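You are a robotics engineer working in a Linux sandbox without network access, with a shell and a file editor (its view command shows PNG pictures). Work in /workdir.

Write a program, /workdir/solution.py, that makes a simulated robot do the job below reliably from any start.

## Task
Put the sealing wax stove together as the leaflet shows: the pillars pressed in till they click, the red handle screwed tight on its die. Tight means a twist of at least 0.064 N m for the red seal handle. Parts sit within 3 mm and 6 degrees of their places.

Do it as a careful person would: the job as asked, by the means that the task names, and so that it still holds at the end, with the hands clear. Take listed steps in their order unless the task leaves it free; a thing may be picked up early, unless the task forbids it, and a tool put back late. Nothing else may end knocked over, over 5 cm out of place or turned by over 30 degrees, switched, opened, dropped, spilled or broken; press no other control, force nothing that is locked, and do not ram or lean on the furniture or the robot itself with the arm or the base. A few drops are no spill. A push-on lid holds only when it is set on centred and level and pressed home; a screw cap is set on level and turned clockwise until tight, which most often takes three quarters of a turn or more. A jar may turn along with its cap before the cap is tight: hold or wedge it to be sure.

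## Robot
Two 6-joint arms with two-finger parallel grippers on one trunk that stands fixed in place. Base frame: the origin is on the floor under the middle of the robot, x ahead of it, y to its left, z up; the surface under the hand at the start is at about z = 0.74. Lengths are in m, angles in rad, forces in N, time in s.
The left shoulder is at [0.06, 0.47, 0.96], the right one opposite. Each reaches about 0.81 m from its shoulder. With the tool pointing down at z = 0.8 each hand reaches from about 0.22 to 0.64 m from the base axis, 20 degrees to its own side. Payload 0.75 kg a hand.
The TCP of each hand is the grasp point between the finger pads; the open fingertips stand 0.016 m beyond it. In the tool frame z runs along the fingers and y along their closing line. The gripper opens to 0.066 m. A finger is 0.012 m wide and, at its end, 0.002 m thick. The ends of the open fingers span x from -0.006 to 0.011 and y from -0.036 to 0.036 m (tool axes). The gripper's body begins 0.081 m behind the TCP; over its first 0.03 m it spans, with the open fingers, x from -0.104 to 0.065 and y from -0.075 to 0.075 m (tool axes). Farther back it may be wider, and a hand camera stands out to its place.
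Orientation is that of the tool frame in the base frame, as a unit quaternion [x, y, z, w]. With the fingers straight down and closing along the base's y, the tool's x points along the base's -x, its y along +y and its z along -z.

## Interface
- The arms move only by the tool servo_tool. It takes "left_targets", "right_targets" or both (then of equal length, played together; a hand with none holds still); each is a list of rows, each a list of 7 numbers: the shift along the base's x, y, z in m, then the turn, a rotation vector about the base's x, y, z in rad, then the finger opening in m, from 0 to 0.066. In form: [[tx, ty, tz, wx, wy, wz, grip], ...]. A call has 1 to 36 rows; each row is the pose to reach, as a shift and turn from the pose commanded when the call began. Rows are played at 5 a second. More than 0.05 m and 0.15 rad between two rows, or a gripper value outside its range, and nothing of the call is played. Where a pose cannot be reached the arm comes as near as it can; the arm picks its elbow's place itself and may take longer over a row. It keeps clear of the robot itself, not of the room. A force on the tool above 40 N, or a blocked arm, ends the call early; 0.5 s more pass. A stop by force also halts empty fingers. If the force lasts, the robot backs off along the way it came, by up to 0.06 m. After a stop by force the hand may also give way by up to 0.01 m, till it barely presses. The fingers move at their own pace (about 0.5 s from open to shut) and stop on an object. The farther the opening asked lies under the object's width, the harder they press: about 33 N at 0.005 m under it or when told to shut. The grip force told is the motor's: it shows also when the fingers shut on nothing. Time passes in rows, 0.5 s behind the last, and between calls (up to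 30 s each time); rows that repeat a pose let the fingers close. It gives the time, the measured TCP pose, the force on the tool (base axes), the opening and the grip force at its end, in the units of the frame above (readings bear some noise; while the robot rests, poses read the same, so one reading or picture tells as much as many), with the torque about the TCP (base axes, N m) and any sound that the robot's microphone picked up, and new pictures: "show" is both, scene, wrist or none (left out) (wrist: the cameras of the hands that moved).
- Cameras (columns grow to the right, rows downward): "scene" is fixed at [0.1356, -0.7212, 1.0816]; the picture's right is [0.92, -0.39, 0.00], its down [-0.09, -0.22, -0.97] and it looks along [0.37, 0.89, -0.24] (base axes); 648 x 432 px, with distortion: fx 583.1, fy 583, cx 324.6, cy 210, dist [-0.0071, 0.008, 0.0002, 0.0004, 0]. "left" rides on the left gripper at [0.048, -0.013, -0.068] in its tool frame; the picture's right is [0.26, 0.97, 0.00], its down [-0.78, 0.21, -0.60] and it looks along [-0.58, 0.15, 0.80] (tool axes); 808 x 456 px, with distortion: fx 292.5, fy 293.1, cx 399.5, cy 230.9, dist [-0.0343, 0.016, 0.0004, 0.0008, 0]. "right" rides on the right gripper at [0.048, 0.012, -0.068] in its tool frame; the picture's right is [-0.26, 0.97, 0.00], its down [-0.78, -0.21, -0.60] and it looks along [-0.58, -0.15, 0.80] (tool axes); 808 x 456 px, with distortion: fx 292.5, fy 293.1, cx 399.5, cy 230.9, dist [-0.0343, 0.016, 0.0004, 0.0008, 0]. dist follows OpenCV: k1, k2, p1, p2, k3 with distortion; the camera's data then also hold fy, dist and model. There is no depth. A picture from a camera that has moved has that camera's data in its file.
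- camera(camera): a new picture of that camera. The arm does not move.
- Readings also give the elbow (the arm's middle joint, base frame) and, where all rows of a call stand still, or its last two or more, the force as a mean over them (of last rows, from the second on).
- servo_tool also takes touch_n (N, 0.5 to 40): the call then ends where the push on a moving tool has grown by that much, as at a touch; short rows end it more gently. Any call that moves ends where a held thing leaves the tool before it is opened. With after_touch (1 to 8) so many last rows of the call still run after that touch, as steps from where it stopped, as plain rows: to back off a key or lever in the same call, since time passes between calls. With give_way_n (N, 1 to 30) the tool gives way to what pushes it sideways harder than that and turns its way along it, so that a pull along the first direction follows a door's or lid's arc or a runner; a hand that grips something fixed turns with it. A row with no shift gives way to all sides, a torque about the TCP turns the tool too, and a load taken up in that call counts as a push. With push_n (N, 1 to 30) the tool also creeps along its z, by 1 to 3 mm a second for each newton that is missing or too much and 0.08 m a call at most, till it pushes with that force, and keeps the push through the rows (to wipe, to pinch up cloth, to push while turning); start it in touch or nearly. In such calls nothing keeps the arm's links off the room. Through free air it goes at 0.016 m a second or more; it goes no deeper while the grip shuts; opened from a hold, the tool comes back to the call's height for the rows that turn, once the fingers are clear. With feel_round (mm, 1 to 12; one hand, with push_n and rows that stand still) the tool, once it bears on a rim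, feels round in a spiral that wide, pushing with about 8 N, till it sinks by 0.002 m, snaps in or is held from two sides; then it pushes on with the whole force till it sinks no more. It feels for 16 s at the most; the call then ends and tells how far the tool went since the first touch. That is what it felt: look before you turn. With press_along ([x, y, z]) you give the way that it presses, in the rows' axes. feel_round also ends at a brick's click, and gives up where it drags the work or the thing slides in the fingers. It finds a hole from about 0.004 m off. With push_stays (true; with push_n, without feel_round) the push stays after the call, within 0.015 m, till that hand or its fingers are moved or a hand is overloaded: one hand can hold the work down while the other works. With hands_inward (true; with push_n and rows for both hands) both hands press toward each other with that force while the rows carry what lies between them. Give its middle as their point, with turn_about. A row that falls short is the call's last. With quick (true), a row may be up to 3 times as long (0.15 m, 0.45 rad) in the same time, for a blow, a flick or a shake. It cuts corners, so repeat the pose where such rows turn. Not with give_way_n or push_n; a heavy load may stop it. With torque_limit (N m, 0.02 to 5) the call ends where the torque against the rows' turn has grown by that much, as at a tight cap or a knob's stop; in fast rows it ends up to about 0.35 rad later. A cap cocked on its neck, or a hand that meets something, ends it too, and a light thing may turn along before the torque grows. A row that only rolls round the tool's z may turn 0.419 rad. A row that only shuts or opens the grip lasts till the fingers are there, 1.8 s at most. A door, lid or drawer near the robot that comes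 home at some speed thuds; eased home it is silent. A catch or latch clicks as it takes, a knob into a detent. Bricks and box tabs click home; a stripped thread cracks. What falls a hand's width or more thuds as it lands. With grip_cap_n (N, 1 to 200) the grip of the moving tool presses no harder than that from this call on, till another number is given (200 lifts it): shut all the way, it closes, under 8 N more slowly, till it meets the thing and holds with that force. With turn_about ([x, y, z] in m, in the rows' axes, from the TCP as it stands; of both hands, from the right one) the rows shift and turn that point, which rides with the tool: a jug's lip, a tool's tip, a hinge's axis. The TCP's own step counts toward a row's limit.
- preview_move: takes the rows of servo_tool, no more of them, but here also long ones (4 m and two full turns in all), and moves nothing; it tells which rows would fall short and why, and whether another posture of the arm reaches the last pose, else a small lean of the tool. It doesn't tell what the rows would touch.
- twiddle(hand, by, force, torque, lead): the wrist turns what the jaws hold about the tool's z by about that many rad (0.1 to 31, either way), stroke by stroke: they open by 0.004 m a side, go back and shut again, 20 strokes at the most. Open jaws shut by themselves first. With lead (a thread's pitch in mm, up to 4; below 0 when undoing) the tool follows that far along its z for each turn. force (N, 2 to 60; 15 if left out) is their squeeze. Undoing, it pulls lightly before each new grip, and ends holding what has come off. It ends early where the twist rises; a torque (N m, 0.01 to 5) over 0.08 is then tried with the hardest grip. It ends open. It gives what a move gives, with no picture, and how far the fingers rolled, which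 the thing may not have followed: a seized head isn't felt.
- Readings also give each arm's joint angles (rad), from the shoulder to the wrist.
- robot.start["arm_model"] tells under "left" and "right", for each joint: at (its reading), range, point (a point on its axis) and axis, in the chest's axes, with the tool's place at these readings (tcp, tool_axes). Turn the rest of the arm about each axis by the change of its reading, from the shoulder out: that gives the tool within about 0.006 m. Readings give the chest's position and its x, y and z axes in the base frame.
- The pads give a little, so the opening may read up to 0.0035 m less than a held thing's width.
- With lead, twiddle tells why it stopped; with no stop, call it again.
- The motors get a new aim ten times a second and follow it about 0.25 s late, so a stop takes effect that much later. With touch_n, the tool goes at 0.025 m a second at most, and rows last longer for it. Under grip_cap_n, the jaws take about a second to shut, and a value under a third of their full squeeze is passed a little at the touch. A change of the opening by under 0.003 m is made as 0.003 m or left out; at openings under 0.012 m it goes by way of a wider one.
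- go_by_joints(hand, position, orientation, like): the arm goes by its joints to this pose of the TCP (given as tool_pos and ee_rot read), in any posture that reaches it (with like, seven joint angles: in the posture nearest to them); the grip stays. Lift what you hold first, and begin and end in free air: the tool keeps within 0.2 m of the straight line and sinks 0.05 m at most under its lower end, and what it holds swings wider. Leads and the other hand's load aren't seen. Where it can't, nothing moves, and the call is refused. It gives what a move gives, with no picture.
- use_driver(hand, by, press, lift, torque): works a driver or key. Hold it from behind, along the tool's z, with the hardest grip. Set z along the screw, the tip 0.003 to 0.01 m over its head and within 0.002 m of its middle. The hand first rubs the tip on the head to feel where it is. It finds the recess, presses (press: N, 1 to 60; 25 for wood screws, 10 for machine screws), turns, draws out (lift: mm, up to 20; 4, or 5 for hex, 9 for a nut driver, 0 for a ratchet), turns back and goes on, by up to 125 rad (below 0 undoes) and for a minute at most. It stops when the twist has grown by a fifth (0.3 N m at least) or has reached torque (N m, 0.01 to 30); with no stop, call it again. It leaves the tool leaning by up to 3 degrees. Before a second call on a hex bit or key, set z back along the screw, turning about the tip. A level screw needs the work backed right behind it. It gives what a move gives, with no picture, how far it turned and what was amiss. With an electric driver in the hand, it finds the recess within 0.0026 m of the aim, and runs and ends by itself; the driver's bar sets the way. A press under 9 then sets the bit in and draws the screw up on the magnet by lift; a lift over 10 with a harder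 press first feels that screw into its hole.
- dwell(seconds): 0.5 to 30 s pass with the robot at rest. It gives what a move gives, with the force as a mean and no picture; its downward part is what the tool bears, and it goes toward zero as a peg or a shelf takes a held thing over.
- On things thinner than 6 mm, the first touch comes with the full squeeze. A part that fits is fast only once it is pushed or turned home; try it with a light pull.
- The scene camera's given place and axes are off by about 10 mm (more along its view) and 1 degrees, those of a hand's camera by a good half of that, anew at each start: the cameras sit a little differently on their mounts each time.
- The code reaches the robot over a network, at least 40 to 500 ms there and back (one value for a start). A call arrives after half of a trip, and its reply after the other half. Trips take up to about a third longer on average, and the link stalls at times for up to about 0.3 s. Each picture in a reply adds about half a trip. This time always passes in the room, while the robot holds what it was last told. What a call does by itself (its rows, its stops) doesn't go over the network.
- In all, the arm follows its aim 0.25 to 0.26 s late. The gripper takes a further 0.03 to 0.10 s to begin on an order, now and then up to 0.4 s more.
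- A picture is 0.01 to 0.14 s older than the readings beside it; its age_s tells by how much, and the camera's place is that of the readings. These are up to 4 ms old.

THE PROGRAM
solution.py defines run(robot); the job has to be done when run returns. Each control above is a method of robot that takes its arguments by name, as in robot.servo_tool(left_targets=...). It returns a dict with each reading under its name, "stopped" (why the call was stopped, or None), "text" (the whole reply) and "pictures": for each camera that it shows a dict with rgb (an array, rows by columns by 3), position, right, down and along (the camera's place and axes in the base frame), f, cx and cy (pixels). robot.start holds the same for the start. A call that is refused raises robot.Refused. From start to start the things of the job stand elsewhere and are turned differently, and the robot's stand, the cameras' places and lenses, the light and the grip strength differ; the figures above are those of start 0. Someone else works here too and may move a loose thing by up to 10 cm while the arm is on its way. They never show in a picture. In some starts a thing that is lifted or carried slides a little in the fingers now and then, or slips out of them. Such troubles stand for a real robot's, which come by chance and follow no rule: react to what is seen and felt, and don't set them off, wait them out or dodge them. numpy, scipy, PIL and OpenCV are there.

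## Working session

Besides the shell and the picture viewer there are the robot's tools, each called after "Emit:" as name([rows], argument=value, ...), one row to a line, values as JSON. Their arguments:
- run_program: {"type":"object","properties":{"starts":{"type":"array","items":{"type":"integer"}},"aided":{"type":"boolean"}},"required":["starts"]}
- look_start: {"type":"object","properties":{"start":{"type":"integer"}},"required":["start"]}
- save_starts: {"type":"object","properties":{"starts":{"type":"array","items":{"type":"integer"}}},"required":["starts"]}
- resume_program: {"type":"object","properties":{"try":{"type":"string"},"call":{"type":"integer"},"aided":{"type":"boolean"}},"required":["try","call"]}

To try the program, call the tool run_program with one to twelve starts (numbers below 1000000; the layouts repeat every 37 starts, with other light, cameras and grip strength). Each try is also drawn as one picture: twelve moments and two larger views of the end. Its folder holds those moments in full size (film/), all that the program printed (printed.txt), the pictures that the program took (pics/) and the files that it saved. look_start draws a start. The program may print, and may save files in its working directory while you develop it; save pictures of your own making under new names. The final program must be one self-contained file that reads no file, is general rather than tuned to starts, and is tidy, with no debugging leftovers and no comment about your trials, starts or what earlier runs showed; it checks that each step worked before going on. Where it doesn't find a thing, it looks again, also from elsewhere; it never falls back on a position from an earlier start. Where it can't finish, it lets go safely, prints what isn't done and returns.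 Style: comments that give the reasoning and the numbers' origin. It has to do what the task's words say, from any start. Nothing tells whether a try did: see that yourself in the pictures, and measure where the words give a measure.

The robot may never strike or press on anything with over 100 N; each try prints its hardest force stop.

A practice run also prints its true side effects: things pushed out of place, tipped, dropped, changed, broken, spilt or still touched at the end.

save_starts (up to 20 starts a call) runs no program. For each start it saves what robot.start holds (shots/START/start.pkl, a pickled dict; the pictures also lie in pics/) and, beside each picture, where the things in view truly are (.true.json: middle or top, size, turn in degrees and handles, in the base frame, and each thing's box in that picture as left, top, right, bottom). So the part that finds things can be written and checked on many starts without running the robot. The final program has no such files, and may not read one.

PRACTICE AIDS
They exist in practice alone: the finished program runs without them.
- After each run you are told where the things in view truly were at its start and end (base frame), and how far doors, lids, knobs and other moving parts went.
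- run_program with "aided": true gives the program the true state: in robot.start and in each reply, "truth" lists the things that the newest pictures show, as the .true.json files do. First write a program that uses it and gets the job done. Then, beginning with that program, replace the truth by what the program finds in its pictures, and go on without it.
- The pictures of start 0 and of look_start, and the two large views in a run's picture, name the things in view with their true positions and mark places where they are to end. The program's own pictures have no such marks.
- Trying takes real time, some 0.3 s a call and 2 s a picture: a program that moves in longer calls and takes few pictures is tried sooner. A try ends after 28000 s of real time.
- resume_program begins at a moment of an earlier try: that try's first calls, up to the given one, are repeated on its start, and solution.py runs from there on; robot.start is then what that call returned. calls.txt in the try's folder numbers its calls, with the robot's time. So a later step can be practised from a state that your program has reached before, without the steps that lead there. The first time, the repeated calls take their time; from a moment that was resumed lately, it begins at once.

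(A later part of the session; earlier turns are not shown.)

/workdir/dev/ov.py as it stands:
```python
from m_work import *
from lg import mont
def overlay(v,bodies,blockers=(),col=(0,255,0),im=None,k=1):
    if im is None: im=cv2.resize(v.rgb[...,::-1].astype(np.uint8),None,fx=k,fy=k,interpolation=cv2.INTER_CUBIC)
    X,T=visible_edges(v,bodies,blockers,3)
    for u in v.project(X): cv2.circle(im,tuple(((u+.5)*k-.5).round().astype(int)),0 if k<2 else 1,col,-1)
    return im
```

```bash
cd /workdir/dev; cat m_scene.py; cat m_view.py
```

```text
from m_plan import *
# ------------------------------------------------------- where everything is

SEARCH_MARGIN = 200  # mm round the felt: parts lie up to 100 mm off it, and may be moved as far again
FOUND = 0.4  # a part shows 50 to 85 % of its edges where it is; a fit to something else meets about 30
RESTING = spread((4, 4, 2), (10, 10, 8))
Hint = namedtuple("Hint", "quality margin part T place")


def refit(body, views, blockers, cov, tries=0, reaches=(10, 5, 3, 2), pivot=None):
    """Fit a body to these views, with cov for how far off it may be; `tries` random starts widen the search."""
    def sample(view):
        return visible_edges(view, [body], blockers, 3)

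    pivot = body.middle if pivot is None else pivot
    starts = [body.T] + (likely_poses(views, sample, body, cov, pivot, 2.5, tries) if tries else [])
    return best_fit(views, sample, body, starts, cov, reaches, pivot)


def track(part, view, blockers, stages, pivot=None, possible=lambda: True):
    """Refit a part in ever wider searches till one is good; tells the share of its edges that was met.

    A stage is (tries, cov, chance): the wider the search, the larger the share that it meets by chance.
    """
    before, fits = part.T, []
    for tries, cov, chance in stages:
        part.T = before
        fit = refit(part, [view], blockers, cov, tries, pivot=pivot)
        share = max(fit.share - chance, 0) * (fit.count > 25) * possible()
        fits.append((fit.hits * share, share, part.T))
        if share > 0.65:
            break
    _, share, T = max(fits, key=SCORE)
    part.T = T if share > FOUND else before
    return share


def stands_out(view, part):
    """The share of the part's outline that is filled with odd colours, less that of a ring 3 to 7 mm round it."""
    uv = view.project(apply(part.T, part.kind.points))
    lo, hi = (np.clip(a, 0, (view.width - 1, view.height - 1)).astype(int) // 2 for a in (uv.min(0) - 20, uv.max(0) + 20))
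    at = np.stack(np.meshgrid(np.arange(lo[0], hi[0] + 1), np.arange(lo[1], hi[1] + 1)), -1).reshape(-1, 2)
    at = at[view.shows(2 * at)]
    X, odd = view.eye + view.rays(2 * at), view.odd[at[:, 1], at[:, 0]]
    inside, near, far = (part.blocks(view.eye, X, grow * MM) for grow in (0, 3, 7))
    return odd[inside].sum() / max(inside.sum(), 1) - odd[far & ~near].sum() / max((far & ~near).sum(), 1)


def speck(view, point):
    """By what share the darkest speck within 5 mm of this point on a level face is darker than its surroundings."""
    across = np.linspace(-9, 9, 37) * MM
    uv = view.project(point + np.stack(np.meshgrid(across, across, [0]), -1).reshape(-1, 3))
    face = cv2.remap(view.rgb.mean(2).astype(np.float32), uv.reshape(37, 37, 2).astype(np.float32), None, cv2.INTER_LINEAR)
    face = cv2.blur(face, (2, 2)) + 5
    return 1 - (face / cv2.morphologyEx(face, cv2.MORPH_CLOSE, np.ones((9, 9))))[8:-8, 8:-8].min()


class Scene:
    """The board, the base and the parts, all in the robot's base frame."""

    def __init__(self, work):
        self.work, self.floor = work, work[2, 3] - 2 * MM
        self.fixed = fixtures()
        for body in self.fixed:
            body.T = work
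        self.rack = next(body for body in self.fixed if body.name == "rack")
        self.ground = Body("ground", [Box((-900, 900), (-900, 900), (-99, TABLE)), Box(*FELT, (-99, 0))], work)
        self.deck = Body("deck", [Box(*DECK)])
        self.base = Body("base", base_shape(), work)
        self.leaflet = None
        kind = kinds()

        def at(x, y, z, turn=0.0):
            return pose(np.multiply((x, y, z), MM), turn_z(turn))

        sx, sy = STOVE
        self.tea_light = Part(kind["tea light"], at(sx, sy, 8))
        self.pillars = [Part(kind["pillar"], at(sx + x, sy + y, BASE_TOP - 8), work @ at(*slot, 3))
                        for (x, y), slot in zip(CORNERS, RACK_SLOTS)]
        self.hob = Part(kind["hob"], at(sx, sy, 62), work @ at(*HOB_RAILS, 12))
        self.spoon = Part(kind["spoon"], at(sx, sy, 56.6, -np.pi / 2))
        self.die = Part(kind["die"], at(*POCKET, 8))
        self.handle = Part(kind["handle"], at(*POCKET, 8 + 17.6))
        self.parts = [self.tea_light, *self.pillars, self.hob, self.spoon, self.die, self.handle]

    def things(self, but=None):
        """All that stands on the ground, as far as its place is known."""
        bodies = self.fixed[1:] + [self.base, self.leaflet] + [p for p in self.parts if p.known]
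        return [b for b in bodies if b is not None and b is not but]

    def obstacles(self, but=None):
        return [self.ground, self.deck] + self.things(but)

    def free_spots(self, part):
        """Level poses on the felt, 5 cm from its rim and 8 cm apart, as far from other things as may be."""
        (x0, x1), (y0, y1) = FELT
        X = np.array([(x, y, 0) for x in range(x0 + 50, x1 - 49, 15) for y in range(y0 + 50, y1 - 49, 15)]) * MM
        gaps, spots = room(apply(self.work, X), self.things(part)), []
        for k in np.argsort(-gaps, kind="stable"):
            if gaps[k] > 0.03 and all(norm(X[k] - spot) > 0.08 for spot in spots):
                spots.append(X[k])
        return [self.work @ pose(spot) for spot in spots]

    def level(self, T):
        """The pose on the felt with the place and heading of T."""
        T = inv(self.work) @ T
        return self.work @ pose((*T[:2, 3], 0), turn_z(np.arctan2(T[1, 0], T[0, 0])))

    def off_felt(self, X):
        """How far (mm) these points lie outside the felt's outline; below 0 inside."""
        x, y, _ = np.moveaxis(apply(inv(self.work), X) / MM, -1, 0)
        return np.max([FELT[0][0] - x, x - FELT[0][1], FELT[1][0] - y, y - FELT[1][1]], axis=0)

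    def on_table(self, X):
        """Which of these points lie over the part of the table that is searched."""
        return (self.off_felt(X) < SEARCH_MARGIN) & (apply(inv(self.work), X)[..., 0] > (TABLE_EDGE + 8) * MM)

    def teeters(self, handle):
        """Whether the handle lies with its bulb on the board's edge and its foot down on the table."""
        foot, bulb = self.off_felt(apply(handle.T, np.outer((0, 1), handle.kind.key)))
        return handle.known and abs(bulb) < 15 and foot > bulb + 10

    def tops(self):
        """The rack, the base's slab and the hob on its pillars: wide enough for a part to come to lie on."""
        return [Body(body.name, body.bulk[:1], body.T) for body in [self.rack, self.base] + [self.hob] * self.hob.seated]

    def patches(self, view):
        """Patches of pixels, by colour, that belong neither to the ground nor to a thing whose place is known."""
        uv = np.stack(np.meshgrid(np.arange(0, view.width, 2), np.arange(0, view.height, 2)), -1)
        green, blue, bright = (picture[::2, ::2] for picture in tints(view))
        X = view.on_level(uv, self.floor)
        off = self.off_felt(X)
        odd = seen = view.shows(uv) & (bright > 40) & self.on_table(X)
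        # Each ground with where it surely shows and where it may.
        grounds = [(off < -10, off < 10), ((off > 10) & (off < 100), off > -10)]
        grounds += [[top.blocks(view.eye, X.reshape(-1, 3), grow * MM).reshape(off.shape) for grow in (-3, 2)]
                    for top in self.tops()]
        for k, (surely, maybe) in enumerate(grounds):
            for in_front, _ in grounds[max(k + 1, 2):]:
                surely = surely & ~in_front
            if (seen & surely).any():
                # Shadows shift the tints by up to 0.1 and 0.2; an overexposed red tells nothing.
                dg, db = (tint - np.median(tint[seen & surely]) for tint in (green, blue))
                clipped = np.clip(dg, 0, None) * (bright > 245)
                odd = odd & ~(maybe & (np.hypot((dg - clipped) / 0.13, (db - clipped) / 0.22) < 1))
        on_hob = grounds[-1][0] & self.hob.seated
        for body in self.things():
            rest = Body(body.name, body.bulk[body.name in [top.name for top in self.tops()]:], body.T)
            odd[odd] &= ~rest.blocks(view.eye, X[odd], 2 * MM) | on_hob[odd]
        view.odd, view.field, found = odd, edge_field(view, 2), {}
        for colour, mask in (("odd", odd), ("red", odd & (green < -0.5))):
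            count, label = cv2.connectedComponents(cv2.morphologyEx(mask.astype(np.uint8), cv2.MORPH_OPEN, np.ones((3, 3))))
            # Parts cover from 3 to 35 square cm.
            patches = [uv[label == k] for k in range(1, count)]
            found[colour] = [p for p in patches if 1e-4 < 4 * view.pixel_area(X[p[:, 1] // 2, p[:, 0] // 2]).sum() < 6e-3]
        return found

    def settle(self, part, eye):
        """One picture hardly tells how far off a part is: slide it along the sight line till it rests."""
        sight = part.middle - eye
        for _ in range(3):
            gap = room(apply(part.T, part.kind.points), [self.ground] + self.things(part)).min()
            part.T = shifted(part.T, sight * np.clip(gap, -0.01, 0.01) / abs(sight[2]))

    def polish(self, view, part, T, cov, tries=0):
        """Fit a part that may lie near T, and rest it on what is under it; gives its quality, 0 to 2, and pose."""
        part.T = T
        for cov, tries in ((cov, tries), (RESTING, 0)):
            fit = refit(part, [view], self.things(part), cov, tries, (5, 3, 2))
            self.settle(part, view.eye)
        doubts = sum(norm(part.middle - p) < 0.02 for p in part.not_at)
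        return fit.share + stands_out(view, part) - 0.25 * doubts, part.T

    def match(self, view, part, rest, patch):
        """Lay the part, resting this way, on a patch of pixels; gives the best quality and pose."""
        kind, under = part.kind, view.on_level(patch.mean(0, keepdims=True), self.floor)
        levels = [self.work[2, 3] + TABLE * MM * (self.off_felt(under)[0] > 0)]
        levels += [apply(top.T, top.bulk[0].hi)[2] for top in self.tops() if top.blocks(view.eye, under)[0]]
        # A part that leans on the highest top there may have its foot on a lower one.
        usual = max(levels) + apply(kind.rests[0], kind.key)[2]
        height = min((level + apply(rest, kind.key)[2] for level in levels), key=lambda z: abs(z - usual))
        keys, tries = view.on_level(patch[::1 + len(patch) // 150], height), []
        # Headings are tried so close that no end of it moves by over 7 mm between them.
        arm = np.linalg.norm((apply(rest, kind.points) - apply(rest, kind.key))[:, :2], axis=1).max()
        for R in turn_z(np.linspace(0, 2 * np.pi, int(2 * np.pi * arm / (7 * MM)), endpoint=False)) @ rest[:3, :3]:
            part.T = pose(keys.mean(0) - R @ kind.key, R)
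            X, T = part.edges(view.eye, 3 * MM)
            shown = ~part.blocks(view.eye, X)
            scores = field_scores(view, view.field, X[shown] + (keys - keys.mean(0))[:, None], T[shown]) / shown.sum()
            tries.append((scores.max(), pose(keys[scores.argmax()] - R @ kind.key, R)))
        best = max((self.polish(view, part, T, RESTING) for _, T in sorted(tries, key=SCORE)[-3:]), key=SCORE)
        # A middling match may be a part that leans on something.
        if 0.5 < best[0] < 1.5:
            part.T = best[1]
            quality, T = self.polish(view, part, part.T, part.sway(6 * MM), 6000)
            best = max(best, (quality - 0.05, T), key=SCORE)
        return best

    def scan(self, view):
        """Seek the lost parts in a view, the surest match first; returns hints for a closer look.

        Seen whole, a part scores 1.2 to 1.9; other things stay under 1.35 from afar and 1.1 from near.
        """
        lost = [part for part in self.parts if not part.known]
        if not lost:
            return []
        patches, before = self.patches(view), [part.T for part in lost]
        # Till it has been handled, a part lies the usual way.  Upside down, the spoon shows no red wax.
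        matches = [(*self.match(view, part, rest, patch), part, patch)
                   for part in lost for rest in part.kind.rests[:None if part.handled else 1]
                   for patch in patches[part.kind.colour if rest[2, 2] > -0.5 else "odd"]]
        hints = []
        for quality, T, part, patch in sorted(matches, key=SCORE, reverse=True):
            sights = view.eye + view.rays(patch)
            if part.known or any(p.known and p.blocks(view.eye, sights, 2 * MM).mean() > 0.5 for p in lost):
                continue
            part.T = T
            whole = view.shows(view.project(apply(T, part.kind.points))).mean() > 0.85
            needed = np.interp(norm(part.middle - view.eye), (0.22, 0.3, 0.42, 0.5), (1.15, 1.4, 1.4, 2)) if whole else 2
            part.known = quality > needed
            if quality > 0.8:
                hints.append(Hint(quality, quality - needed, part, T, part.middle))
        for part, T in zip(lost, before):
            part.T, part.tumbled = part.T if part.known else T, part.handled
        return hints

    def find_leaflet(self, views):
        """It stands behind the board, and its paper is bluer than the table but not green like the felt."""
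        length, half, slope = LEAFLET
        sheet, seen = rot(-slope * EY), []
        for view in views:
            rays, tint = sampled(view, np.dstack(tints(view)), 8)
            green, blue, _ = tint.T
            paper = (green < 0.06) & (blue > np.median(blue[green < 0.06]) + 0.15)
            seen.append((view.eye, rays, np.where(paper, 1, -0.5)))
        guess, sigma = apply(self.work, np.multiply((170, 40, TABLE), MM)), np.array([0.04, 0.1, 8 * DEG])

        def score(d):
            R, total = turn_z(d[:, 2]) @ sheet, -((d / sigma) ** 2).sum(1)
            for eye, rays, worth in seen:
                e, r = (eye - guess - d * (1, 1, 0))[:, None] @ R, rays @ R
                x, y = (e[..., k] - e[..., 2] * r[..., k] / np.minimum(r[..., 2], -1e-3) for k in (0, 1))
                total += ((x > 0) & (x < length * MM) & (np.abs(y) < half * MM)) @ worth
            return total

        d = evolve(score, sigma, count=400)
        leaflet = Body("leaflet", leaflet_shape(), pose(guess + d * (1, 1, 0), turn_z(d[2])))
        fit = refit(leaflet, views, self.things(), spread((5, 8, 0.1), (0.01, 0.01, 1.5)))
        leaflet.debug = fit, score(d[None])[0]
        self.leaflet = leaflet

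    def follow_base(self, view, far=False):
        """Refit the base, which may have been nudged or, if `far`, moved; False if it isn't there."""
        base, before = self.base, self.base.T
        stages = [(0, 3, 1), (1500, 10, 4)] + [(20000, 50, 15)] * far
        for tries, shift, turn in stages:
            base.T = self.level(before)
            fit = refit(base, [view], self.things(base), spread((shift, shift, 1.5), (0.4, 0.4, turn)), tries)
            view.base_fit = fit
            if fit.count >= 60 and fit.share > 0.55:
                for part in self.parts:
                    if part.seated:
                        part.T = base.T @ inv(before) @ part.T
                return True
            if fit.count < 60 and not (far or tries):
                # Too little of it shows to tell.
                base.T = before
                return True
        base.T = before
        return False

    def miss(self, part):
        """The part's offset from its seat, in the base's frame, and how far it is tilted or turned from it."""
        T = inv(self.base.T) @ part.T
        seat = self.seat_like(part)
        foot = inv(seat) @ part.seat[:, 3]
        return (T @ foot - part.seat[:, 3])[:3], part.kind.turn_between(T, seat)

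    def seat_like(self, part):
        """The part's seat in the base's frame, in the one of its like turns that is nearest to how it now lies."""
        seats = part.seat @ part.kind.turns
        return seats[(seats[:, :3, :3] * (inv(self.base.T) @ part.T)[:3, :3]).sum((1, 2)).argmax()]
from m_geo import *
# --------------------------------------------------------------- pictures

class View:
    """One picture with its lens and, in T, the camera's pose (x right, y down)."""

    def __init__(self, picture):
        self.rgb = np.asarray(picture["rgb"]).astype(np.float32)
        self.smooth = cv2.GaussianBlur(self.rgb, (0, 0), 0.6)
        self.height, self.width = self.rgb.shape[:2]
        self.focal = np.array([picture["f"], picture.get("fy", picture["f"])])
        self.middle = np.array([picture["cx"], picture["cy"]])
        self.dist = np.array(picture.get("dist", np.zeros(5)), float)
        axes = np.c_[picture["right"], picture["down"], picture["along"]]
        self.told = pose(picture["position"], Rotation.from_matrix(axes).as_matrix())
        self.T = self.told.copy()
        self.hidden = np.zeros((self.height, self.width), bool)

    @property
    def eye(self):
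        return self.T[:3, 3]

    def pixels(self, C):
        """Pixels of points given in the camera's own frame."""
        z = np.maximum(C[..., 2], 1e-4)
        x, y = np.clip(C[..., 0] / z, -3, 3), np.clip(C[..., 1] / z, -3, 3)
        k1, k2, p1, p2, k3 = self.dist
        s = x * x + y * y
        k = 1 + s * (k1 + s * (k2 + s * k3))
        u = x * k + 2 * p1 * x * y + p2 * (s + 2 * x * x)
        v = y * k + 2 * p2 * x * y + p1 * (s + 2 * y * y)
        return np.stack([u, v], -1) * self.focal + self.middle

    def project(self, X):
        return self.pixels(apply(inv(self.T), X))

    def rays(self, uv):
        """Unit sight lines through these pixels, in the work frame."""
        uv = np.asarray(uv, float)
        xy = (uv - self.middle) / self.focal
        one = np.ones_like(xy[..., :1])
        for _ in range(8):
            xy = xy + (uv - self.pixels(np.concatenate([xy, one], -1))) / self.focal * 0.9
        return unit(np.concatenate([xy, one], -1)) @ self.T[:3, :3].T

    def on_level(self, uv, z):
        d = self.rays(uv)
        return self.eye + d * ((z - self.eye[2]) / np.minimum(d[..., 2], -1e-3))[..., None]

    def pixel_area(self, X):
        """The area, square to the sight line, that one pixel covers at each of these points."""
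        C = apply(inv(self.T), X)
        return C[:, 2] ** 3 / np.linalg.norm(C, axis=1) / self.focal.prod()

    def shows(self, uv, margin=4):
        """Which pixels lie in the picture and off the hand's own fingers."""
        ok = ((uv > margin) & (uv < np.array([self.width, self.height]) - 1 - margin)).all(-1)
        at = np.where(ok[..., None], uv, 0).round().astype(int)
        return ok & ~self.hidden[at[..., 1], at[..., 0]]

    def colours(self, uv):
        uv = uv.astype(np.float32)
        return cv2.remap(self.smooth, uv[..., 0], uv[..., 1], cv2.INTER_LINEAR,
                         borderMode=cv2.BORDER_REPLICATE)

    def edges_across(self, uv, normal, reach, keep=3):
        """Offsets (px) and strengths of the best few edges on each normal."""
        s = np.arange(-reach - 2, reach + 2.01, 0.5)
        line = uv[:, None] + s[None, :, None] * normal[:, None]
        side = np.c_[-normal[:, 1], normal[:, 0]][:, None]
        profile = sum(self.colours(line + t * side) for t in (-1.5, -0.5, 0.5, 1.5)) / 4
        # Steps count against the brightness around them, so shadow hides little.
        step = np.linalg.norm(profile[:, 4:] - profile[:, :-4], axis=2)
        level = 25 + (profile[:, 4:] + profile[:, :-4]).mean(2) / 2
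        left, mid, right = step[:, :-2], step[:, 1:-1], step[:, 2:]
        peak = np.where((mid >= left) & (mid > right), mid / level[:, 1:-1], 0)
        best = np.argsort(-peak, axis=1)[:, :keep]
        left, mid, right, peak = (np.take_along_axis(a, best, 1) for a in (left, mid, right, peak))
        fine = 0.25 * (left - right) / np.minimum(left - 2 * mid + right, -1e-6)
        return s[3:-3][best] + np.clip(fine, -0.25, 0.25), peak
```

```bash
cd /workdir/dev; cat rv.py; cat ck.py; cat x_job.py; ls ../runs/035_start136 ../runs/035_start136/pics | head -60; ls ../shots | tr '\n' ' '
```

```text
from m_job import *
import pickle,glob,json,cv2,os
from lg import mont,gam
from ov import overlay
np.set_printoptions(precision=1,suppress=True,linewidth=190)
U6=np.repeat([MM,DEG],3)
class Run:
    def __init__(s,name):
        s.d='/workdir/runs/'+name; s.base,s.rec=pickle.load(open(s.d+'/log.pkl','rb'))
        files=sorted(f for f in glob.glob(s.d+'/pics/*.png') if not os.path.basename(f).startswith('000'))
        ks=[k for k,r in enumerate(s.rec) if k and r[2].get('pictures')]
        s.file=dict(zip(ks[::-1],files[::-1])); s.ks=ks
    def looks(s): return [k+s.base for k in s.ks if 'cam' in s.rec[k][3]]
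    def get(s,n):
        k=n-s.base; _,_,o,t=s.rec[k]; p=dict(o['pictures'][t['hand']]); p['rgb']=cv2.imread(s.file[k])[...,::-1]
        v=View(p); v.T=t['cam']; v.hidden=finger_mask(v,t['mount'],t['opening'])
        sc=Scene(t['work']); sc.base.T=t['base']
        for part,(_,T,known) in zip(sc.parts,t['parts']): part.T,part.known=T,known
        v.truth=o.get('truth'); v.tool=t['tool']
        return v,sc
def crop(v,sc,part,k=2,size=(200,130),both=True,at=None):
    c=v.project((part.middle if at is None else at)[None])[0]; x0=int(np.clip(c[0]-size[0]/2,0,v.width-size[0])); y0=int(np.clip(c[1]-size[1]/2,0,v.height-size[1]))
    im=overlay(v,[part],sc.things(part),k=k); raw=cv2.resize(v.rgb[...,::-1].astype(np.uint8),None,fx=k,fy=k,interpolation=cv2.INTER_CUBIC)
    f=lambda i:i[y0*k:(y0+size[1])*k,x0*k:(x0+size[0])*k]
    return [f(raw),f(im)] if both else [f(im)]
from x_job import *
import x_job
np.set_printoptions(precision=2,suppress=True,linewidth=190)
def load(run,n):
    m=types.ModuleType('sol'); m.__dict__.update(vars(x_job)); sys.modules['sol']=m
    w,_=pickle.load(open('/workdir/runs/%s/ck_%03d.pkl'%(run,n),'rb')); K=kinds()
    for p in w.scene.parts: p.kind=K[p.name]; p.tumbled=getattr(p,"tumbled",False)
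    return w
from m_job import *
import pickle, time, sys, types, os, traceback, builtins
U6=np.repeat([MM,DEG],3)
np.set_printoptions(precision=1,suppress=True,linewidth=190)
RESUME=None
class Log:
    def __init__(s, robot):
        s.r=robot; s.rec=[]; s.Refused=robot.Refused; s.start=robot.start; s.base=0; s.f=open('log.txt','w',buffering=1)
        s.rec.append(('start',{},s.pack(robot.start),{})); s.truth={}; s.things=[]; s.t=0; s.note(robot.start)
    def say(s,*a): builtins.print(s.n,*a,file=s.f)
    def note(s,o):
        s.last=o; s.t=o.get('time',s.t)
        if o.get('truth'):
            s.things=o['truth']
            for t in o['truth']: s.truth[t['name']]=t
    def pack(s,o):
        o=dict(o)
        if 'pictures' in o: o['pictures']={c:{k:v for k,v in p.items() if k!='rgb'} for c,p in o['pictures'].items()}
        for c in ('left','right','scene'): o.pop(c,None)
        return o
    def tag(s,**k): s.rec[-1][3].update(k)
    @property
    def n(s): return len(s.rec)-1+s.base
    def __getattr__(s,n):
        if n.startswith('__'): raise AttributeError(n)
        f=getattr(s.r,n)
        def g(**k):
            try: o=f(**k)
            except s.Refused as e: s.say('   !! refused',n,str(e)[:200]); raise
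            s.rec.append((n,k,s.pack(o),{})); s.note(o)
            if o.get('heard') or o.get('stopped') or 'out of reach' in o.get('text',''): s.say('   !!',o.get('heard'),o.get('stopped'),'OUT OF REACH'*('out of reach' in o.get('text','')))
            return o
        return g
    def save(s): pickle.dump((s.base,s.rec),open('log.pkl','wb'))
def register():
    m=types.ModuleType('sol'); m.__dict__.update(globals()); sys.modules['sol']=m; mod=Body.__module__
    for v in list(globals().values()):
        if isinstance(v,type) and v.__module__==mod: v.__module__='sol'
def checkpoint(w):
    r=w.robot; v=w.view; w.robot=w.view=None
    for h in w.hands: h.robot=None; h.reply=r.pack(h.reply)
    pickle.dump((w,r.n),open('ck_%03d.pkl'%r.n,'wb')); w.robot=r; w.view=v
    for h in w.hands: h.robot=r
def W_(w,p): return apply(inv(w.scene.work),p)/MM
def spy(r):
    say=r.say; S={}
    def wrap_(cls,name):
        def deco(f):
            old=getattr(cls,name); setattr(cls,name,lambda *a,**k:f(old,*a,**k))
        return deco
    def fs(f): return '%d/%.2f'%(f.count,f.share)
    def TW(p): return (np.array(p)-np.array(r.truth['wax project board']['centre'])*[1,1,0]-[.05,-.02,.747])/MM
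    def near(w,part):
        c=[t for t in r.things if part.name.split()[0] in t['name']]
        if not c: return ''
        t=min(c,key=lambda t:norm(TW(t['centre'])-W_(w,part.middle))); return 'true %s t%s y%s'%(TW(t['centre']).round(),t['tilt'],t['yaw'])
    def parts(w): return [(p.name,p.T,p.known) for p in w.scene.parts]
    @wrap_(Worker,'look')
    def _(old,w,h):
        T=h.T; hold=h.hold; v=old(w,h); S['w']=w
        r.tag(cam=v.T,tool=h.T,hand=h.name,mount=h.mount,opening=h.opening,base=w.scene.base.T,work=w.scene.work,parts=parts(w))
        say('look',fs(v.fit),'inn',change(T,h.T)/U6,'base',fs(v.base_fit),(change(w.scene.work,w.scene.base.T)/U6)[[0,1,2,5]])
        if h.held: m=w.scene.miss(h.held); say('   held','%.2f'%v.held_share,'slid',change(hold,h.hold,PINCH)/U6,'miss',m[0]/MM,'%.1f'%(m[1]/DEG),near(w,h.held))
        return v
    @wrap_(Worker,'sight')
    def _(old,w,h,p):
        T=p.T; ok=old(w,h,p); r.tag(parts=parts(w)); m=w.scene.miss(p)
        say('   sight',p.name,ok,'%.2f'%w.view.part_share,'moved',change(T,p.T,p.middle)/U6,'at',W_(w,apply(p.T,(p.kind.points.min(0)+p.kind.points.max(0))/2)).round(),'t%.0f'%(angle(p.T[:3,2],EZ)/DEG),*(('miss',m[0]/MM,'%.1f'%(m[1]/DEG)) if norm(m[0])<.02 else ()),near(w,p)); return ok
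    def rep(h,tag,q):
        want=nudged(h.chain.forward(q),h.error.at(q))
        say(tag,h.name[0],'t%.0f'%r.t,'off',change(want,h.T)/U6,'F',h.reply[h.name+'_contact_force'],'g%.1f'%(h.opening/MM),'q',h.q)
    @wrap_(Hand,'follow')
    def _(old,h,path,*a,**k): st=old(h,path,*a,**k); rep(h,'move',path[-1]); return st
    @wrap_(Hand,'squeeze')
    def _(old,h,*a,**k): q=h.q; old(h,*a,**k); rep(h,'grip',q)
    @wrap_(Scene,'scan')
    def _(old,sc,v):
        t=time.time(); h=old(sc,v); say('scan %.1fs'%(time.time()-t),'; '.join('%s %.2f %s d%.2f %s'%(x.part.name,x.quality,'OK' if x.margin>0 else '',norm(x.place-v.eye),(apply(inv(sc.work),x.place)/MM).round()) for x in h)); return h
    @wrap_(Worker,'plan')
    def _(old,w,p,name=None):
        pl,d=old(w,p)
        if pl.cost==np.inf: say('PLAN',p.name,'!! none'); return pl,d
        P=p.T@pl.turn@pl.grasp; say('PLAN',p.name,pl.hand.name,'%.1f'%pl.cost,'direct' if d else 'aside','lean %.0f side %.0f spare %.0f'%(angle(pl.grasp[:3,2],-EZ)/DEG,np.arcsin(P[2,1])/DEG,(pl.gape-pl.width)/MM/2)); return pl,d
    @wrap_(Assembler,'plan_strokes')
    def _(old,w): h,T,a=old(w); say('STROKES',h.name,'%.0f lean %.0f'%(a/DEG,angle(T[:3,2],-EZ)/DEG)); return h,T,a
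    def roll(o,h): return h.read[:3,2]@o[h.name+'_torque']/h.T[2,2]
    @wrap_(Assembler,'stroke')
    def _(old,w,h,a): old(w,h,a); say('TWIST %.2f'%roll(h.reply,h),near(w,w.scene.handle))
    @wrap_(Assembler,'bears_twist')
    def _(old,w,h):
        n=len(r.rec); ok=old(w,h); say('WRENCH',ok,' '.join('%.2f'%roll(x[2],h) for x in r.rec[n:] if x[0]=='servo_tool')); return ok
    @wrap_(Worker,'way_is_free')
    def _(old,w,h,stops):
        ok=old(w,h,stops); S['n']=0 if ok else S.get('n',0)+1
        if S['n']>=16: say('   !! NO FREE WAY'); S['n']=0
        return ok
    for name in ('fit_tea_light','place','fit_pillar','fit_handle'):
        @wrap_(Assembler,name)
        def _(old,w,p,name=name):
            if (name,p.name)==('place','tea light'): return old(w,p)
            checkpoint(w); say('--- STEP',p.name,'t',r.t)
            try: old(w,p)
            except Trouble as e: say('TROUBLE',e); raise
    for name in ('recover','inspect','finish'):
        @wrap_(Assembler,name)
        def _(old,w,*a,name=name):
            say('---',name)
            try: old(w,*a)
            except Trouble as e: say('TROUBLE in',name,e); raise
final_run=run
def run(robot):
    register(); r=Log(robot); spy(r); t0=time.time()
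    try:
        if RESUME:
            w,r.base=pickle.load(open(RESUME,'rb')); w.robot=r; K=kinds()
            for h in w.hands: h.robot=r
            for p in w.scene.parts: p.kind=K[p.name]; p.tumbled=getattr(p,"tumbled",False)
            w.assemble(); w.finish(); print([p.name for p in w.scene.parts if not p.seated])
        else: final_run(r)
    except Exception: traceback.print_exc(file=sys.stdout)
    finally: r.save(); r.say('END real %.0f'%(time.time()-t0))
../runs/035_start136:
calls.txt
film
film.png
log.pkl
log.txt
pics
printed.txt
solution.py

../runs/035_start136/pics:
000_left.json
000_left.png
000_right.json
000_right.png
000_scene.json
000_scene.png
003_right.json
003_right.png
004_right.json
004_right.png
008_left.json
008_left.png
009_left.json
009_left.png
012_left.json
012_left.png
013_left.json
013_left.png
016_left.json
016_left.png
017_left.json
017_left.png
019_left.json
019_left.png
020_left.json
020_left.png
0 1 10 11 12 13 14 15 16 17 18 19 2 20 21 22 23 24 25 26 27 28 29 3 30 31 32 33 34 35 36 37 38 4 5 6 7 74 8 9 
```

```bash
cd /workdir/dev; cat m_work.py
```

```text
from m_scene import *
# ------------------------------------------------- taking and setting parts

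TABLE_MIDDLE = np.array([0.52, 0.06, 0.747])  # the middle of what both arms reach, at the felt's height


class Trouble(Exception):
    """A step didn't go as it should; the text says what was seen or felt."""


def rubbing(T, pivot):
    """Tool poses that rub a part round on a rim, out to 2 mm and back, twisting it by 2 degrees to and fro."""
    return [nudged(T, np.r_[2 * MM * np.sin(a / 6) * turn_z(a) @ EX, 2 * DEG * np.sin(1.4 * a) * EZ], pivot)
            for a in np.linspace(0, 6 * np.pi, 26)[1:]]


class Worker:
    """The two hands at work in the scene."""

    def __init__(self, robot):
        self.robot = robot
        self.hands = [Hand(robot, "left"), Hand(robot, "right")]
        self.scene, self.busy, self.view = None, None, None

    # ---- looking

    def look(self, hand):
        """A new picture, by which the hand, the base and a held part are placed anew."""
        scene, part = self.scene, hand.held
        if part:
            part.T = hand.T @ hand.hold
        view = hand.picture()
        hand.locate(view, scene.fixed, scene.things())
        if part:
            self.look_in_hand(hand, view)
        view.misses_base, self.view = not scene.follow_base(view), view
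        return view

    def look_at(self, p, distance, aside=0.0):
        """Look at a point with whichever free hand gets there more easily, from about this far."""
        options = [(hand, T, cost + 10 * more + 0.3 * (hand is not self.busy))
                   for hand, more in product(self.hands, (0, 0.05, 0.1, 0.15)) if not hand.held
                   for T, cost in zip(*hand.viewpoints(p, distance + more, aside))]
        bodies = self.scene.obstacles()
        best, _ = cheapest(np.array([cost for _, _, cost in options]),
                           lambda k: 0 if clearance(options[k][1], OPEN, bodies) > 0.02 else np.inf)
        if best is None:
            return None
        hand, T, _ = options[best[0]]
        self.travel(hand, T, OPEN)
        return self.look(hand)

    def find_board(self):
        """Each hand looks down on its own half of the table; together they place the board."""
        guess, sightings, views = pose(TABLE_MIDDLE), [], []
        for hand in self.hands[::-1]:
            side = np.sign(hand.chain.shoulder[1])
            for x, y, distance in ((-0.1, 0.2, 0.34), (-0.04, 0.14, 0.38), (-0.14, 0.14, 0.38), (-0.04, 0.26, 0.38)):
                poses, costs = hand.viewpoints(TABLE_MIDDLE + (x, side * y, 0), distance)
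                hand.swing([hand.joints_for(poses[costs.argmin()], np.zeros(6))], grip=OPEN)
                if hand.calibrate():
                    view = hand.picture()
                    camera = camera_over_board(view, guess)
                    if camera is not None:
                        sightings.append((hand, camera))
                        views.append(view)
                        break
            else:
                raise Trouble("the %s hand's camera doesn't find the project board" % hand.name)
        self.scene = scene = Scene(place_board(sightings, guess))
        for (hand, camera), view in zip(sightings, views):
            hand.error.allow_turn(scene.work[:3, 3], 1 * DEG)
            hand.locate(view, scene.fixed, scene.things(), scene.work @ camera)
            scene.follow_base(view)
        scene.find_leaflet(views)
        return views

    def search(self, views, wanted, near=None):
        """Find the wanted parts: in these views, then by looking where they most likely are."""
        scene, views = self.scene, list(views)
        x, y = (np.arange(a - SEARCH_MARGIN, b + SEARCH_MARGIN, 25) for a, b in FELT)
        cells = apply(scene.work, np.stack(np.meshgrid(x, y, [0]), -1).reshape(-1, 3) * MM)
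        cells = cells[scene.on_table(cells)]
        gaps = np.linalg.norm(cells[:, None] - cells, axis=2)
        away = scene.off_felt(cells).clip(0) * MM if near is None else np.linalg.norm(cells - near, axis=1)
        chance, hints, tried = np.exp(-away / 0.05), [], []
        for look in range(18):
            for view in filter(None, views):
                hints += scene.scan(view)
                # A cell counts as searched where it shows with its neighbours, so that a part there shows whole.
                shown = view.shows(view.project(cells)) & (np.linalg.norm(cells - view.eye, axis=1) < 0.5)
                for body in scene.things():
                    shown &= ~body.blocks(view.eye, cells + 0.02 * EZ)
                chance[shown] *= 0.4
                chance[~((gaps < 0.04) @ ~shown)] *= 0.1
            if all(part.known for part in wanted):
                return
            taken = [part.middle for part in scene.parts if part.known and not part.seated]
            hints = [hint for hint in hints if not hint.part.known and all(norm(hint.place - p) > 0.03 for p in taken)]
            fresh = [hint for hint in hints if all(norm(hint.place - p) > 0.03 for p in tried)]
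            if fresh and look % 3 < 2:
                tried.append(max(fresh, key=SCORE).place)
                views = [self.look_at(tried[-1], 0.18)]
            else:
                spot = ((gaps < 0.07) @ chance).argmax()
                views = [self.look_at(cells[spot], 0.26, (0, 0.5, 0, -0.5)[look % 4])]
                chance[gaps[spot] < 0.07] *= 0.5
        # With nothing better anywhere, a near miss is worth the close look that comes before any grasp.
        for hint in sorted(hints, key=attrgetter("margin"), reverse=True):
            if hint.margin > -0.35 and not hint.part.known:
                hint.part.T, hint.part.known = hint.T, True
        for part in wanted:
            if not part.known:
                # Seen nowhere else, it may after all be where it was doubted.
                part.not_at = []
                raise Trouble("the %s is not to be found" % part.name)

    def look_in_hand(self, hand, view):
        """Parts slide along the pads and swivel about the closing line; the spoon also rolls about its stem."""
        part, turn, pinch = hand.held, np.kron(np.eye(2), hand.T[:3, :3]), apply(hand.T, PINCH)
        stem = np.r_[0, 0, 0, part.T[:3, 0]] * (part is self.scene.spoon)
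        stages = [(tries, turn @ spread((slide, 0.7, slide), (1.5, swivel, 2 + slide / 2)) @ turn.T
                   + (swivel * DEG) ** 2 * np.outer(stem, stem), chance)
                  for tries, slide, swivel, chance in ((0, 2, 4, 0), (1500, 5, 12, 0.05), (5000, 8, 30, 0.1))]
        pads = [apply(hand.T, on_finger([(2.6, 0, z) for z in (14, 8, 2, -4)], side, hand.opening)) for side in (-1, 1)]
        part.T = hand.T @ hand.hold
        view.held_share = track(part, view, self.scene.things(part), stages, pinch,
                                lambda: all(part.distance(pad).min() < 7 * MM for pad in pads))
        hand.hold = inv(hand.T) @ part.T

    def sight(self, hand, part):
        """Look at a part that isn't held.  If it isn't about where it was thought, it counts as lost."""
        view, before = self.look(hand), part.T
        stages = (0, spread(3, 5), 0), (1500, spread((8, 8, 3), (10, 10, 15)), 0.05), (10000, part.sway(7 * MM), 0.2)
        view.part_share = track(part, view, self.scene.things(part), stages)
        part.known = view.part_share > FOUND
        if part.kind.round:
            # Its turn about its axis can't be seen, so that is kept as it was.
            part.T = pose(part.T[:3, 3], turn_onto(before[:3, 2], part.T[:3, 2]) @ before[:3, :3])
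        return part.known

    def find_base(self):
        """The base isn't where it was: look for it from farther off."""
        for distance, aside in ((0.25, 0), (0.35, 0), (0.3, 0.5), (0.3, -0.5)):
            view = self.look_at(self.scene.base.middle, distance, aside)
            if view and self.scene.follow_base(view, far=True):
                return
        raise Trouble("the base is not to be found")

    # ---- going about

    def park_pose(self, hand):
        side = np.sign(hand.chain.shoulder[1])
        return pose(hand.chain.shoulder + (0.2, -0.12 * side, 0.03), leaning(-0.55 * side, 0.1))

    def way_is_free(self, hand, stops):
        """Whether hand and load keep 25 mm from all things, or less only near the two ends."""
        X = hand_skin(hand.opening)[::3]
        if hand.held:
            X = np.vstack([X, apply(hand.hold, hand.held.kind.points[::3])])
        bodies = self.scene.obstacles(hand.held)
        path = np.vstack([np.linspace(a, b, 2 + int(np.abs(b - a).max() / 0.05)) for a, b in zip(stops, stops[1:])])
        clouds = [apply(nudged(hand.chain.forward(q), hand.error.at(q)), X) for q in path]
        ends = [(cloud, room(cloud, bodies).min()) for cloud in (clouds[0], clouds[-1])]
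        for cloud in clouds:
            need = min(0.7 * gap - 1 * MM + 0.2 * norm(cloud[0] - end[0]) for end, gap in ends)
            if room(cloud, bodies).min() < min(need, 0.025):
                return False
        return True

    def travel(self, hand, T, grip=None):
        """Take a hand to a pose; the other first gets out of the way."""
        if hand is not self.busy:
            other = self.hands[hand is self.hands[0]]
            self.swing(other, self.park_pose(other))
            self.busy = hand
        self.swing(hand, T, grip)

    def swing(self, hand, T, grip=None):
        """Swing to a pose, rising at the shoulder no more than it takes to pass over things."""
        goal, up = hand.joints_for(T, np.zeros(6)), -np.eye(6)[1]
        park = hand.joints_for(self.park_pose(hand), np.zeros(6))
        rises = [(0, 0), (0.07, 0), (0, 0.07), (0.07, 0.07), (0.15, 0), (0, 0.15), (0.15, 0.15), (0.25, 0.25)]
        for detour, (first, last) in product(([], [park]), rises):
            stops = [hand.q + first * up] * (first > 0) + detour + [goal + last * up] * (last > 0) + [goal]
            if self.way_is_free(hand, [hand.q] + stops):
                break
        hand.swing(stops, grip=grip)
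        self.check(hand)

    def check(self, hand):
        """Raise Trouble if the held part is gone or the last move was cut short."""
        part = hand.held
        if part and hand.opening < 0.5 * hand.held_width:
            part.T, part.known, hand.held = hand.T @ hand.hold, False, None
            raise Trouble("the %s slipped out of the fingers" % part.name)
        if hand.reply["stopped"]:
            raise Trouble("the %s arm was stopped: %s" % (hand.name, hand.reply["stopped"]))

    def move(self, hand, *waypoints, **options):
        hand.move(*waypoints, **options)
        self.check(hand)

    # ---- taking

    def transfer(self, part, start, goal):
        bodies = self.scene.obstacles(part)
        plans = [Transfer(hand, part.kind, start, goal, bodies, self.scene.floor) for hand in self.hands]
        return min(plans, key=lambda plan: plan.cost)

    def quick_costs(self, part, T):
        """By hand and grasp, how awkward it is to hold the part at T."""
        return np.array([grasp_costs(hand, part.kind, T, self.scene.floor)[1].min(0) for hand in self.hands])

    def places_aside(self, part):
        """Poses in which the part could lie on free felt, with quick costs of holding it there and of going on."""
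        rests = part.kind.rests[:1] + part.kind.halfway * int(part.T[2, 2] < 0.7)
        poses = [T @ pose(R=turn_z(a)) @ rest for T in self.scene.free_spots(part)
                 for a in np.arange(12) * 30 * DEG for rest in rests]
        bodies = self.scene.things(part)
        poses = np.array([T for T in poses if room(apply(T, part.kind.points), bodies).min() > 0.015])
        there = np.array([self.quick_costs(part, T) for T in poses]) + part.kind.dislike
        return poses, there, (there + self.quick_costs(part, self.seat_goal(part))).min((1, 2))

    def plan(self, part):
        """Take the part straight to its seat if an arm can; else first lay it down anew."""
        seat = self.seat_goal(part)
        direct = self.transfer(part, part.T, seat)
        if direct.cost < 4:
            return direct, True
        poses, there, onward = self.places_aside(part)
        least = (there + self.quick_costs(part, part.T)).min((1, 2)) + onward
        best, cost = cheapest(least, lambda k: self.transfer(part, part.T, poses[k]).cost
                              + self.transfer(part, poses[k], seat).cost - least[k], 12)
        if cost + 1 < direct.cost:
            return self.transfer(part, part.T, poses[best]), False
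        return direct, True

    def pick(self, part, plan):
        """Close in on a part, looking at each stage; False if the plan doesn't hold for what is then seen."""
        hand, grasp, part.T = plan.hand, plan.grasp, part.T @ plan.turn
        self.travel(hand, backed(part.T @ grasp, 0.07), plan.gape)
        # By stage: how far the part may turn out to lie off, and how near the hand must be to close.
        for stage, (slack, near) in enumerate(np.array([(15, 0), (8, 0), (8, 1.5), (8, 2), (8, 4)]) * MM):
            before = part.T @ grasp
            if not self.sight(hand, part):
                part.doubt()
                break
            T = part.T @ grasp
            if norm(change(before, T) * (1, 1, 1, .04, .04, .04)) > slack:
                break
            if (pose_costs(hand, T[None], self.scene.floor - 3 * MM)[0] > plan.cost + 1.5
                    or clearance(T, plan.gape, self.scene.obstacles(part)) < BRUSH - 1 * MM):
                hand.bad_poses.append(T)
                break
            # The pads are 10 mm wide, and closing evens out an error along their own line.
            if norm((inv(T) @ hand.T)[:3, 3] * (1, 0.5, 1)) < near:
                self.close_on(hand, part, plan)
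                return True
            self.move(hand, backed(T, 0.022 * (stage == 0)), step=0.012 if stage else 0.025, free=stage < 2)
        else:
            hand.bad_poses.append(T)
        if stage:
            self.move(hand, backed(hand.T, 0.04), step=0.02)
        return False

    def close_on(self, hand, part, plan):
        hand.squeeze(0, part.kind.force)
        part.handled, part.seated = True, False
        # The pads give, so the opening reads up to 3.5 mm under the width.
        if not -4.5 * MM < hand.opening - plan.width < 3 * MM:
            found = hand.opening
            if found < 2 * MM:
                part.doubt()
            self.let_go(hand, plan.gape)
            raise Trouble("the fingers shut to %.1f mm on the %s" % (found / MM, part.name))
        # Closing centres the part between the pads and squares it to them.
        hold, pinch = inv(hand.T) @ part.T, apply(plan.grasp, PINCH)
        square = rotvec(turn_onto(hold[:3, :3] @ plan.grasp[:3, 1], EY))
        hand.hold = nudged(hold, np.r_[-apply(hold, pinch)[1] * EY, square], apply(hold, pinch))
        hand.held, hand.held_width, hand.planned_cost, part.not_at = part, plan.width, plan.cost, []

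    def fetch(self, part, anyhow=False):
        """Get the part into a hand; unless anyhow, in a way that lets it be seated, laying it down anew if need be."""
        for attempt in range(8):
            if not part.known:
                self.search([self.view], [part], part.middle if self.scene.on_table(part.middle) else None)
            plan, direct = (self.transfer(part, part.T, part.T), True) if anyhow else self.plan(part)
            if plan.cost == np.inf:
                # No hand gets at it, but it may not lie as it seemed.
                self.look_at(part.middle, 0.16, 0.3 * (attempt % 3 - 1))
                if not self.sight(self.busy, part):
                    part.doubt()
            elif self.pick(part, plan):
                self.lift(plan.hand)
                self.look(plan.hand)
                if direct:
                    return plan.hand
                self.lay_aside(plan.hand)
        part.doubt()
        raise Trouble("the %s can't be got hold of" % part.name)

    def lift(self, hand):
        T = hand.T
        self.move(hand, shifted(T, 0.012 * EZ), shifted(T, 0.04 * EZ), step=0.014, settle=False)

    def let_go(self, hand, opening, back=0.04):
        if hand.held:
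            hand.held.T, hand.held = hand.T @ hand.hold, None
        hand.squeeze(opening)
        if back:
            hand.move(backed(hand.T, back), step=0.02, settle=False)

    # ---- setting

    def choose_turn(self, hand, goal):
        """Which of its like turns suits the part at this goal, as it now sits in the hand."""
        poses, bodies = goal @ hand.held.kind.turns @ inv(hand.hold), self.scene.obstacles(hand.held)
        best, cost = cheapest(pose_costs(hand, poses, self.scene.floor),
                              lambda k: crowding(poses[k], hand.held_width + 0.008, bodies), 12)
        if cost > hand.planned_cost + 2:
            raise Trouble("the %s can't be set as it sits in the fingers" % hand.held.name)
        return hand.held.kind.turns[best]

    def seat_goal(self, part):
        return self.scene.base.T @ shifted(part.seat, part.kind.drop * EZ)

    def lay_aside(self, hand):
        """Lay the held part on the felt, if possible so that it can be taken from there to its seat."""
        part, kind, floor = hand.held, hand.held.kind, self.scene.floor
        poses, _, onward = self.places_aside(part)
        tools, bodies = poses[:, None] @ kind.turns @ inv(hand.hold), self.scene.obstacles(part)

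        def extra(k, turn):
            cost = crowding(tools[k, turn], hand.held_width + 0.012, bodies)
            return cost if cost == np.inf else cost + self.transfer(part, poses[k], self.seat_goal(part)).cost - onward[k]

        best, _ = cheapest(pose_costs(hand, tools, floor) + onward[:, None], extra, 40)
        self.set_down(hand, self.low_over_felt(hand) if best is None else tools[best])
        self.sight(hand, part)

    def low_over_felt(self, hand):
        """A tool pose with the held part, however it sits in the fingers, just above a free spot."""
        X = np.vstack([apply(hand.hold, hand.held.kind.points), hand_skin(hand.opening)])
        tools = np.array([pose(spot[:3, 3] - (X @ R[2]).min() * EZ + 1 * MM * EZ, R)
                          for spot in self.scene.free_spots(hand.held)
                          for R in leaning(hand.heading(spot[:3, 3]), np.arange(0, 50, 10) * DEG)])
        return tools[pose_costs(hand, tools, self.scene.floor).argmin()]

    def set_down(self, hand, T):
        goal = T @ hand.hold
        self.travel(hand, shifted(T, 0.02 * EZ))
        self.look(hand)
        self.move(hand, goal @ inv(hand.hold), step=0.005, free=False)
        self.let_go(hand, hand.held_width + 0.012)

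    def come_over(self, hand, part):
        """Bring the held part square over its seat, 25 mm above its fit; gives the seat in the turn that suits."""
        kind, base = part.kind, self.scene.base
        for _ in range(4):
            seat = part.seat @ self.choose_turn(hand, self.seat_goal(part))
            above = shifted(seat, (kind.entry + 25 * MM) * EZ)
            self.travel(hand, base.T @ above @ inv(hand.hold))
            if self.look(hand).misses_base:
                self.find_base()
            elif norm((base.T @ above - part.T)[:3, 3]) < 0.01 and kind.turn_between(base.T @ above, part.T) < 5 * DEG:
                return seat
        raise Trouble("the %s can't be brought over its place" % part.name)

    def lower_in(self, hand, part):
        """Bring the held part over its seat and feel it in.

        The arm lands a millimetre or so off, about the play of these fits.  A
        part that lands on the rim tells by how much, and the next try aims off by that.
        In case the pictures mislead, the later tries spiral out to 3 mm.  The square
        die has no chamfer and hides its pocket, so from the second try on it is rubbed in.
        """
        kind, scene, aim, lag, seat = part.kind, self.scene, np.zeros(3), np.zeros(3), None

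        def over(height):
            return scene.base.T @ shifted(seat, aim + (kind.entry + height * MM) * EZ) @ inv(hand.hold)

        for k in range(-1, 11):
            if seat is None:
                seat = self.come_over(hand, part)
                self.move(hand, over(5), step=0.01)
                self.look(hand)
            if scene.miss(part)[1] < 6 * DEG:
                if clearance(over(-4.5), hand.opening, scene.obstacles(part)) < BRUSH:
                    raise Trouble("the %s has slid too far in the fingers" % part.name)
                rub = rubbing(over(-4.5), part.middle) if part is scene.die and k >= 0 else []
                self.move(hand, over(3), over(-4.5), *rub, step=0.003, free=False)
                self.look(hand)
            off, turn = scene.miss(part)
            if turn >= 6 * DEG:
                # Setting it straight down here would drag it over the stove.
                self.move(hand, shifted(hand.T, 0.025 * EZ), step=0.01, settle=False)
                seat = None
            elif off[2] < kind.entry - 2 * MM and norm(off[:2]) < 3.5 * MM:
                if off[2] > kind.drop + 1.5 * MM:
                    self.move(hand, over((kind.drop - kind.entry) / MM), step=0.003, free=False)
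                return
            else:
                # Steps of the golden angle cover a disc evenly.
                lag += 0.7 * (off - aim - lag) * (1, 1, 0)
                aim = np.clip(np.sqrt(max(k, 0)) * MM * turn_z(2.4 * k) @ EX - lag, -5 * MM, 5 * MM)
        raise Trouble("the %s didn't go into its place" % part.name)
```

```bash
cd /workdir/dev; cat > c1.py <<'E'
import cv2,numpy as np,glob,os,sys
# colour statistics of the hands' first pictures over all runs
rows=[]
seen=set()
for d in sorted(glob.glob('/workdir/runs/*_start*'))+sorted(glob.glob('/workdir/shots/*')):
    n=d.split('start')[-1].split('/')[-1].split('_')[0]
    for c in ('left','right'):
        f=d+'/pics/000_%s.png'%c
        if not os.path.exists(f) or (n,c) in seen: continue
        seen.add((n,c))
        im=cv2.imread(f)[...,::-1].astype(np.float32); L=np.log(cv2.GaussianBlur(im,(0,0),1)+8)
        g=L[...,1]-L[...,0]; b=L[...,2]-L[...,0]
        rows.append((n,c,*np.percentile(g,[10,50,80,90,97]),*np.percentile(b,[10,50,90]),np.median(im.max(2))))
for r in sorted(rows,key=lambda r:r[6]): print(r[0],r[1],' '.join('%.2f'%x for x in r[2:]))
E
python c1.py | awk 'NR<=14 || NR%8==0'
```

```text
136 left -0.38 -0.30 -0.10 0.03 0.04 -0.85 -0.68 -0.10 151.00
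33 left -0.21 -0.13 -0.10 -0.09 0.05 -0.56 -0.42 -0.30 126.00
110 left -0.28 -0.20 -0.04 0.12 0.13 -0.70 -0.53 0.05 156.00
52 left -0.27 -0.20 0.09 0.12 0.13 -0.70 -0.50 0.04 130.00
37 left -0.26 -0.19 -0.03 0.13 0.14 -0.71 -0.50 0.04 169.00
10 left -0.25 -0.17 0.11 0.13 0.14 -0.71 -0.47 0.03 140.00
52 right -0.29 -0.17 -0.02 0.13 0.14 -0.68 -0.45 0.07 135.00
19 left -0.27 -0.18 -0.06 0.13 0.15 -0.68 -0.48 0.07 147.00
136 right -0.26 -0.16 0.12 0.14 0.15 -0.66 -0.40 0.07 148.00
0 right -0.29 -0.17 -0.03 0.15 0.16 -0.71 -0.47 0.07 115.00
99 right -0.29 -0.14 0.13 0.15 0.16 -0.68 -0.43 0.05 147.00
34 left -0.23 -0.16 -0.07 0.16 0.17 -0.61 -0.43 0.12 129.00
99 left -0.23 -0.14 -0.02 0.16 0.17 -0.66 -0.48 0.07 176.00
28 right -0.29 -0.15 0.15 0.16 0.18 -0.67 -0.42 0.11 149.00
11 right -0.27 -0.16 -0.05 0.16 0.18 -0.69 -0.48 0.08 139.00
104 left -0.20 -0.13 -0.09 0.16 0.19 -0.53 -0.37 0.17 187.00
74 right -0.25 -0.12 0.17 0.19 0.20 -0.57 -0.31 0.19 110.00
14 right -0.25 -0.13 0.18 0.19 0.20 -0.62 -0.37 0.15 120.00
143 right -0.23 -0.13 0.17 0.20 0.21 -0.53 -0.32 0.21 136.00
12 left -0.16 -0.10 -0.01 0.20 0.22 -0.49 -0.34 0.20 160.00
5 left -0.19 -0.12 -0.04 0.21 0.22 -0.53 -0.33 0.22 126.00
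18 left -0.17 -0.09 0.16 0.22 0.23 -0.54 -0.31 0.21 144.00
46 left -0.16 -0.09 0.00 0.22 0.24 -0.49 -0.33 0.23 144.00
27 right -0.20 -0.09 0.21 0.24 0.25 -0.50 -0.30 0.26 138.00
9 left -0.14 -0.08 0.09 0.24 0.25 -0.44 -0.27 0.27 146.00
1 left -0.16 -0.07 0.00 0.22 0.26 -0.48 -0.28 0.23 109.00
```

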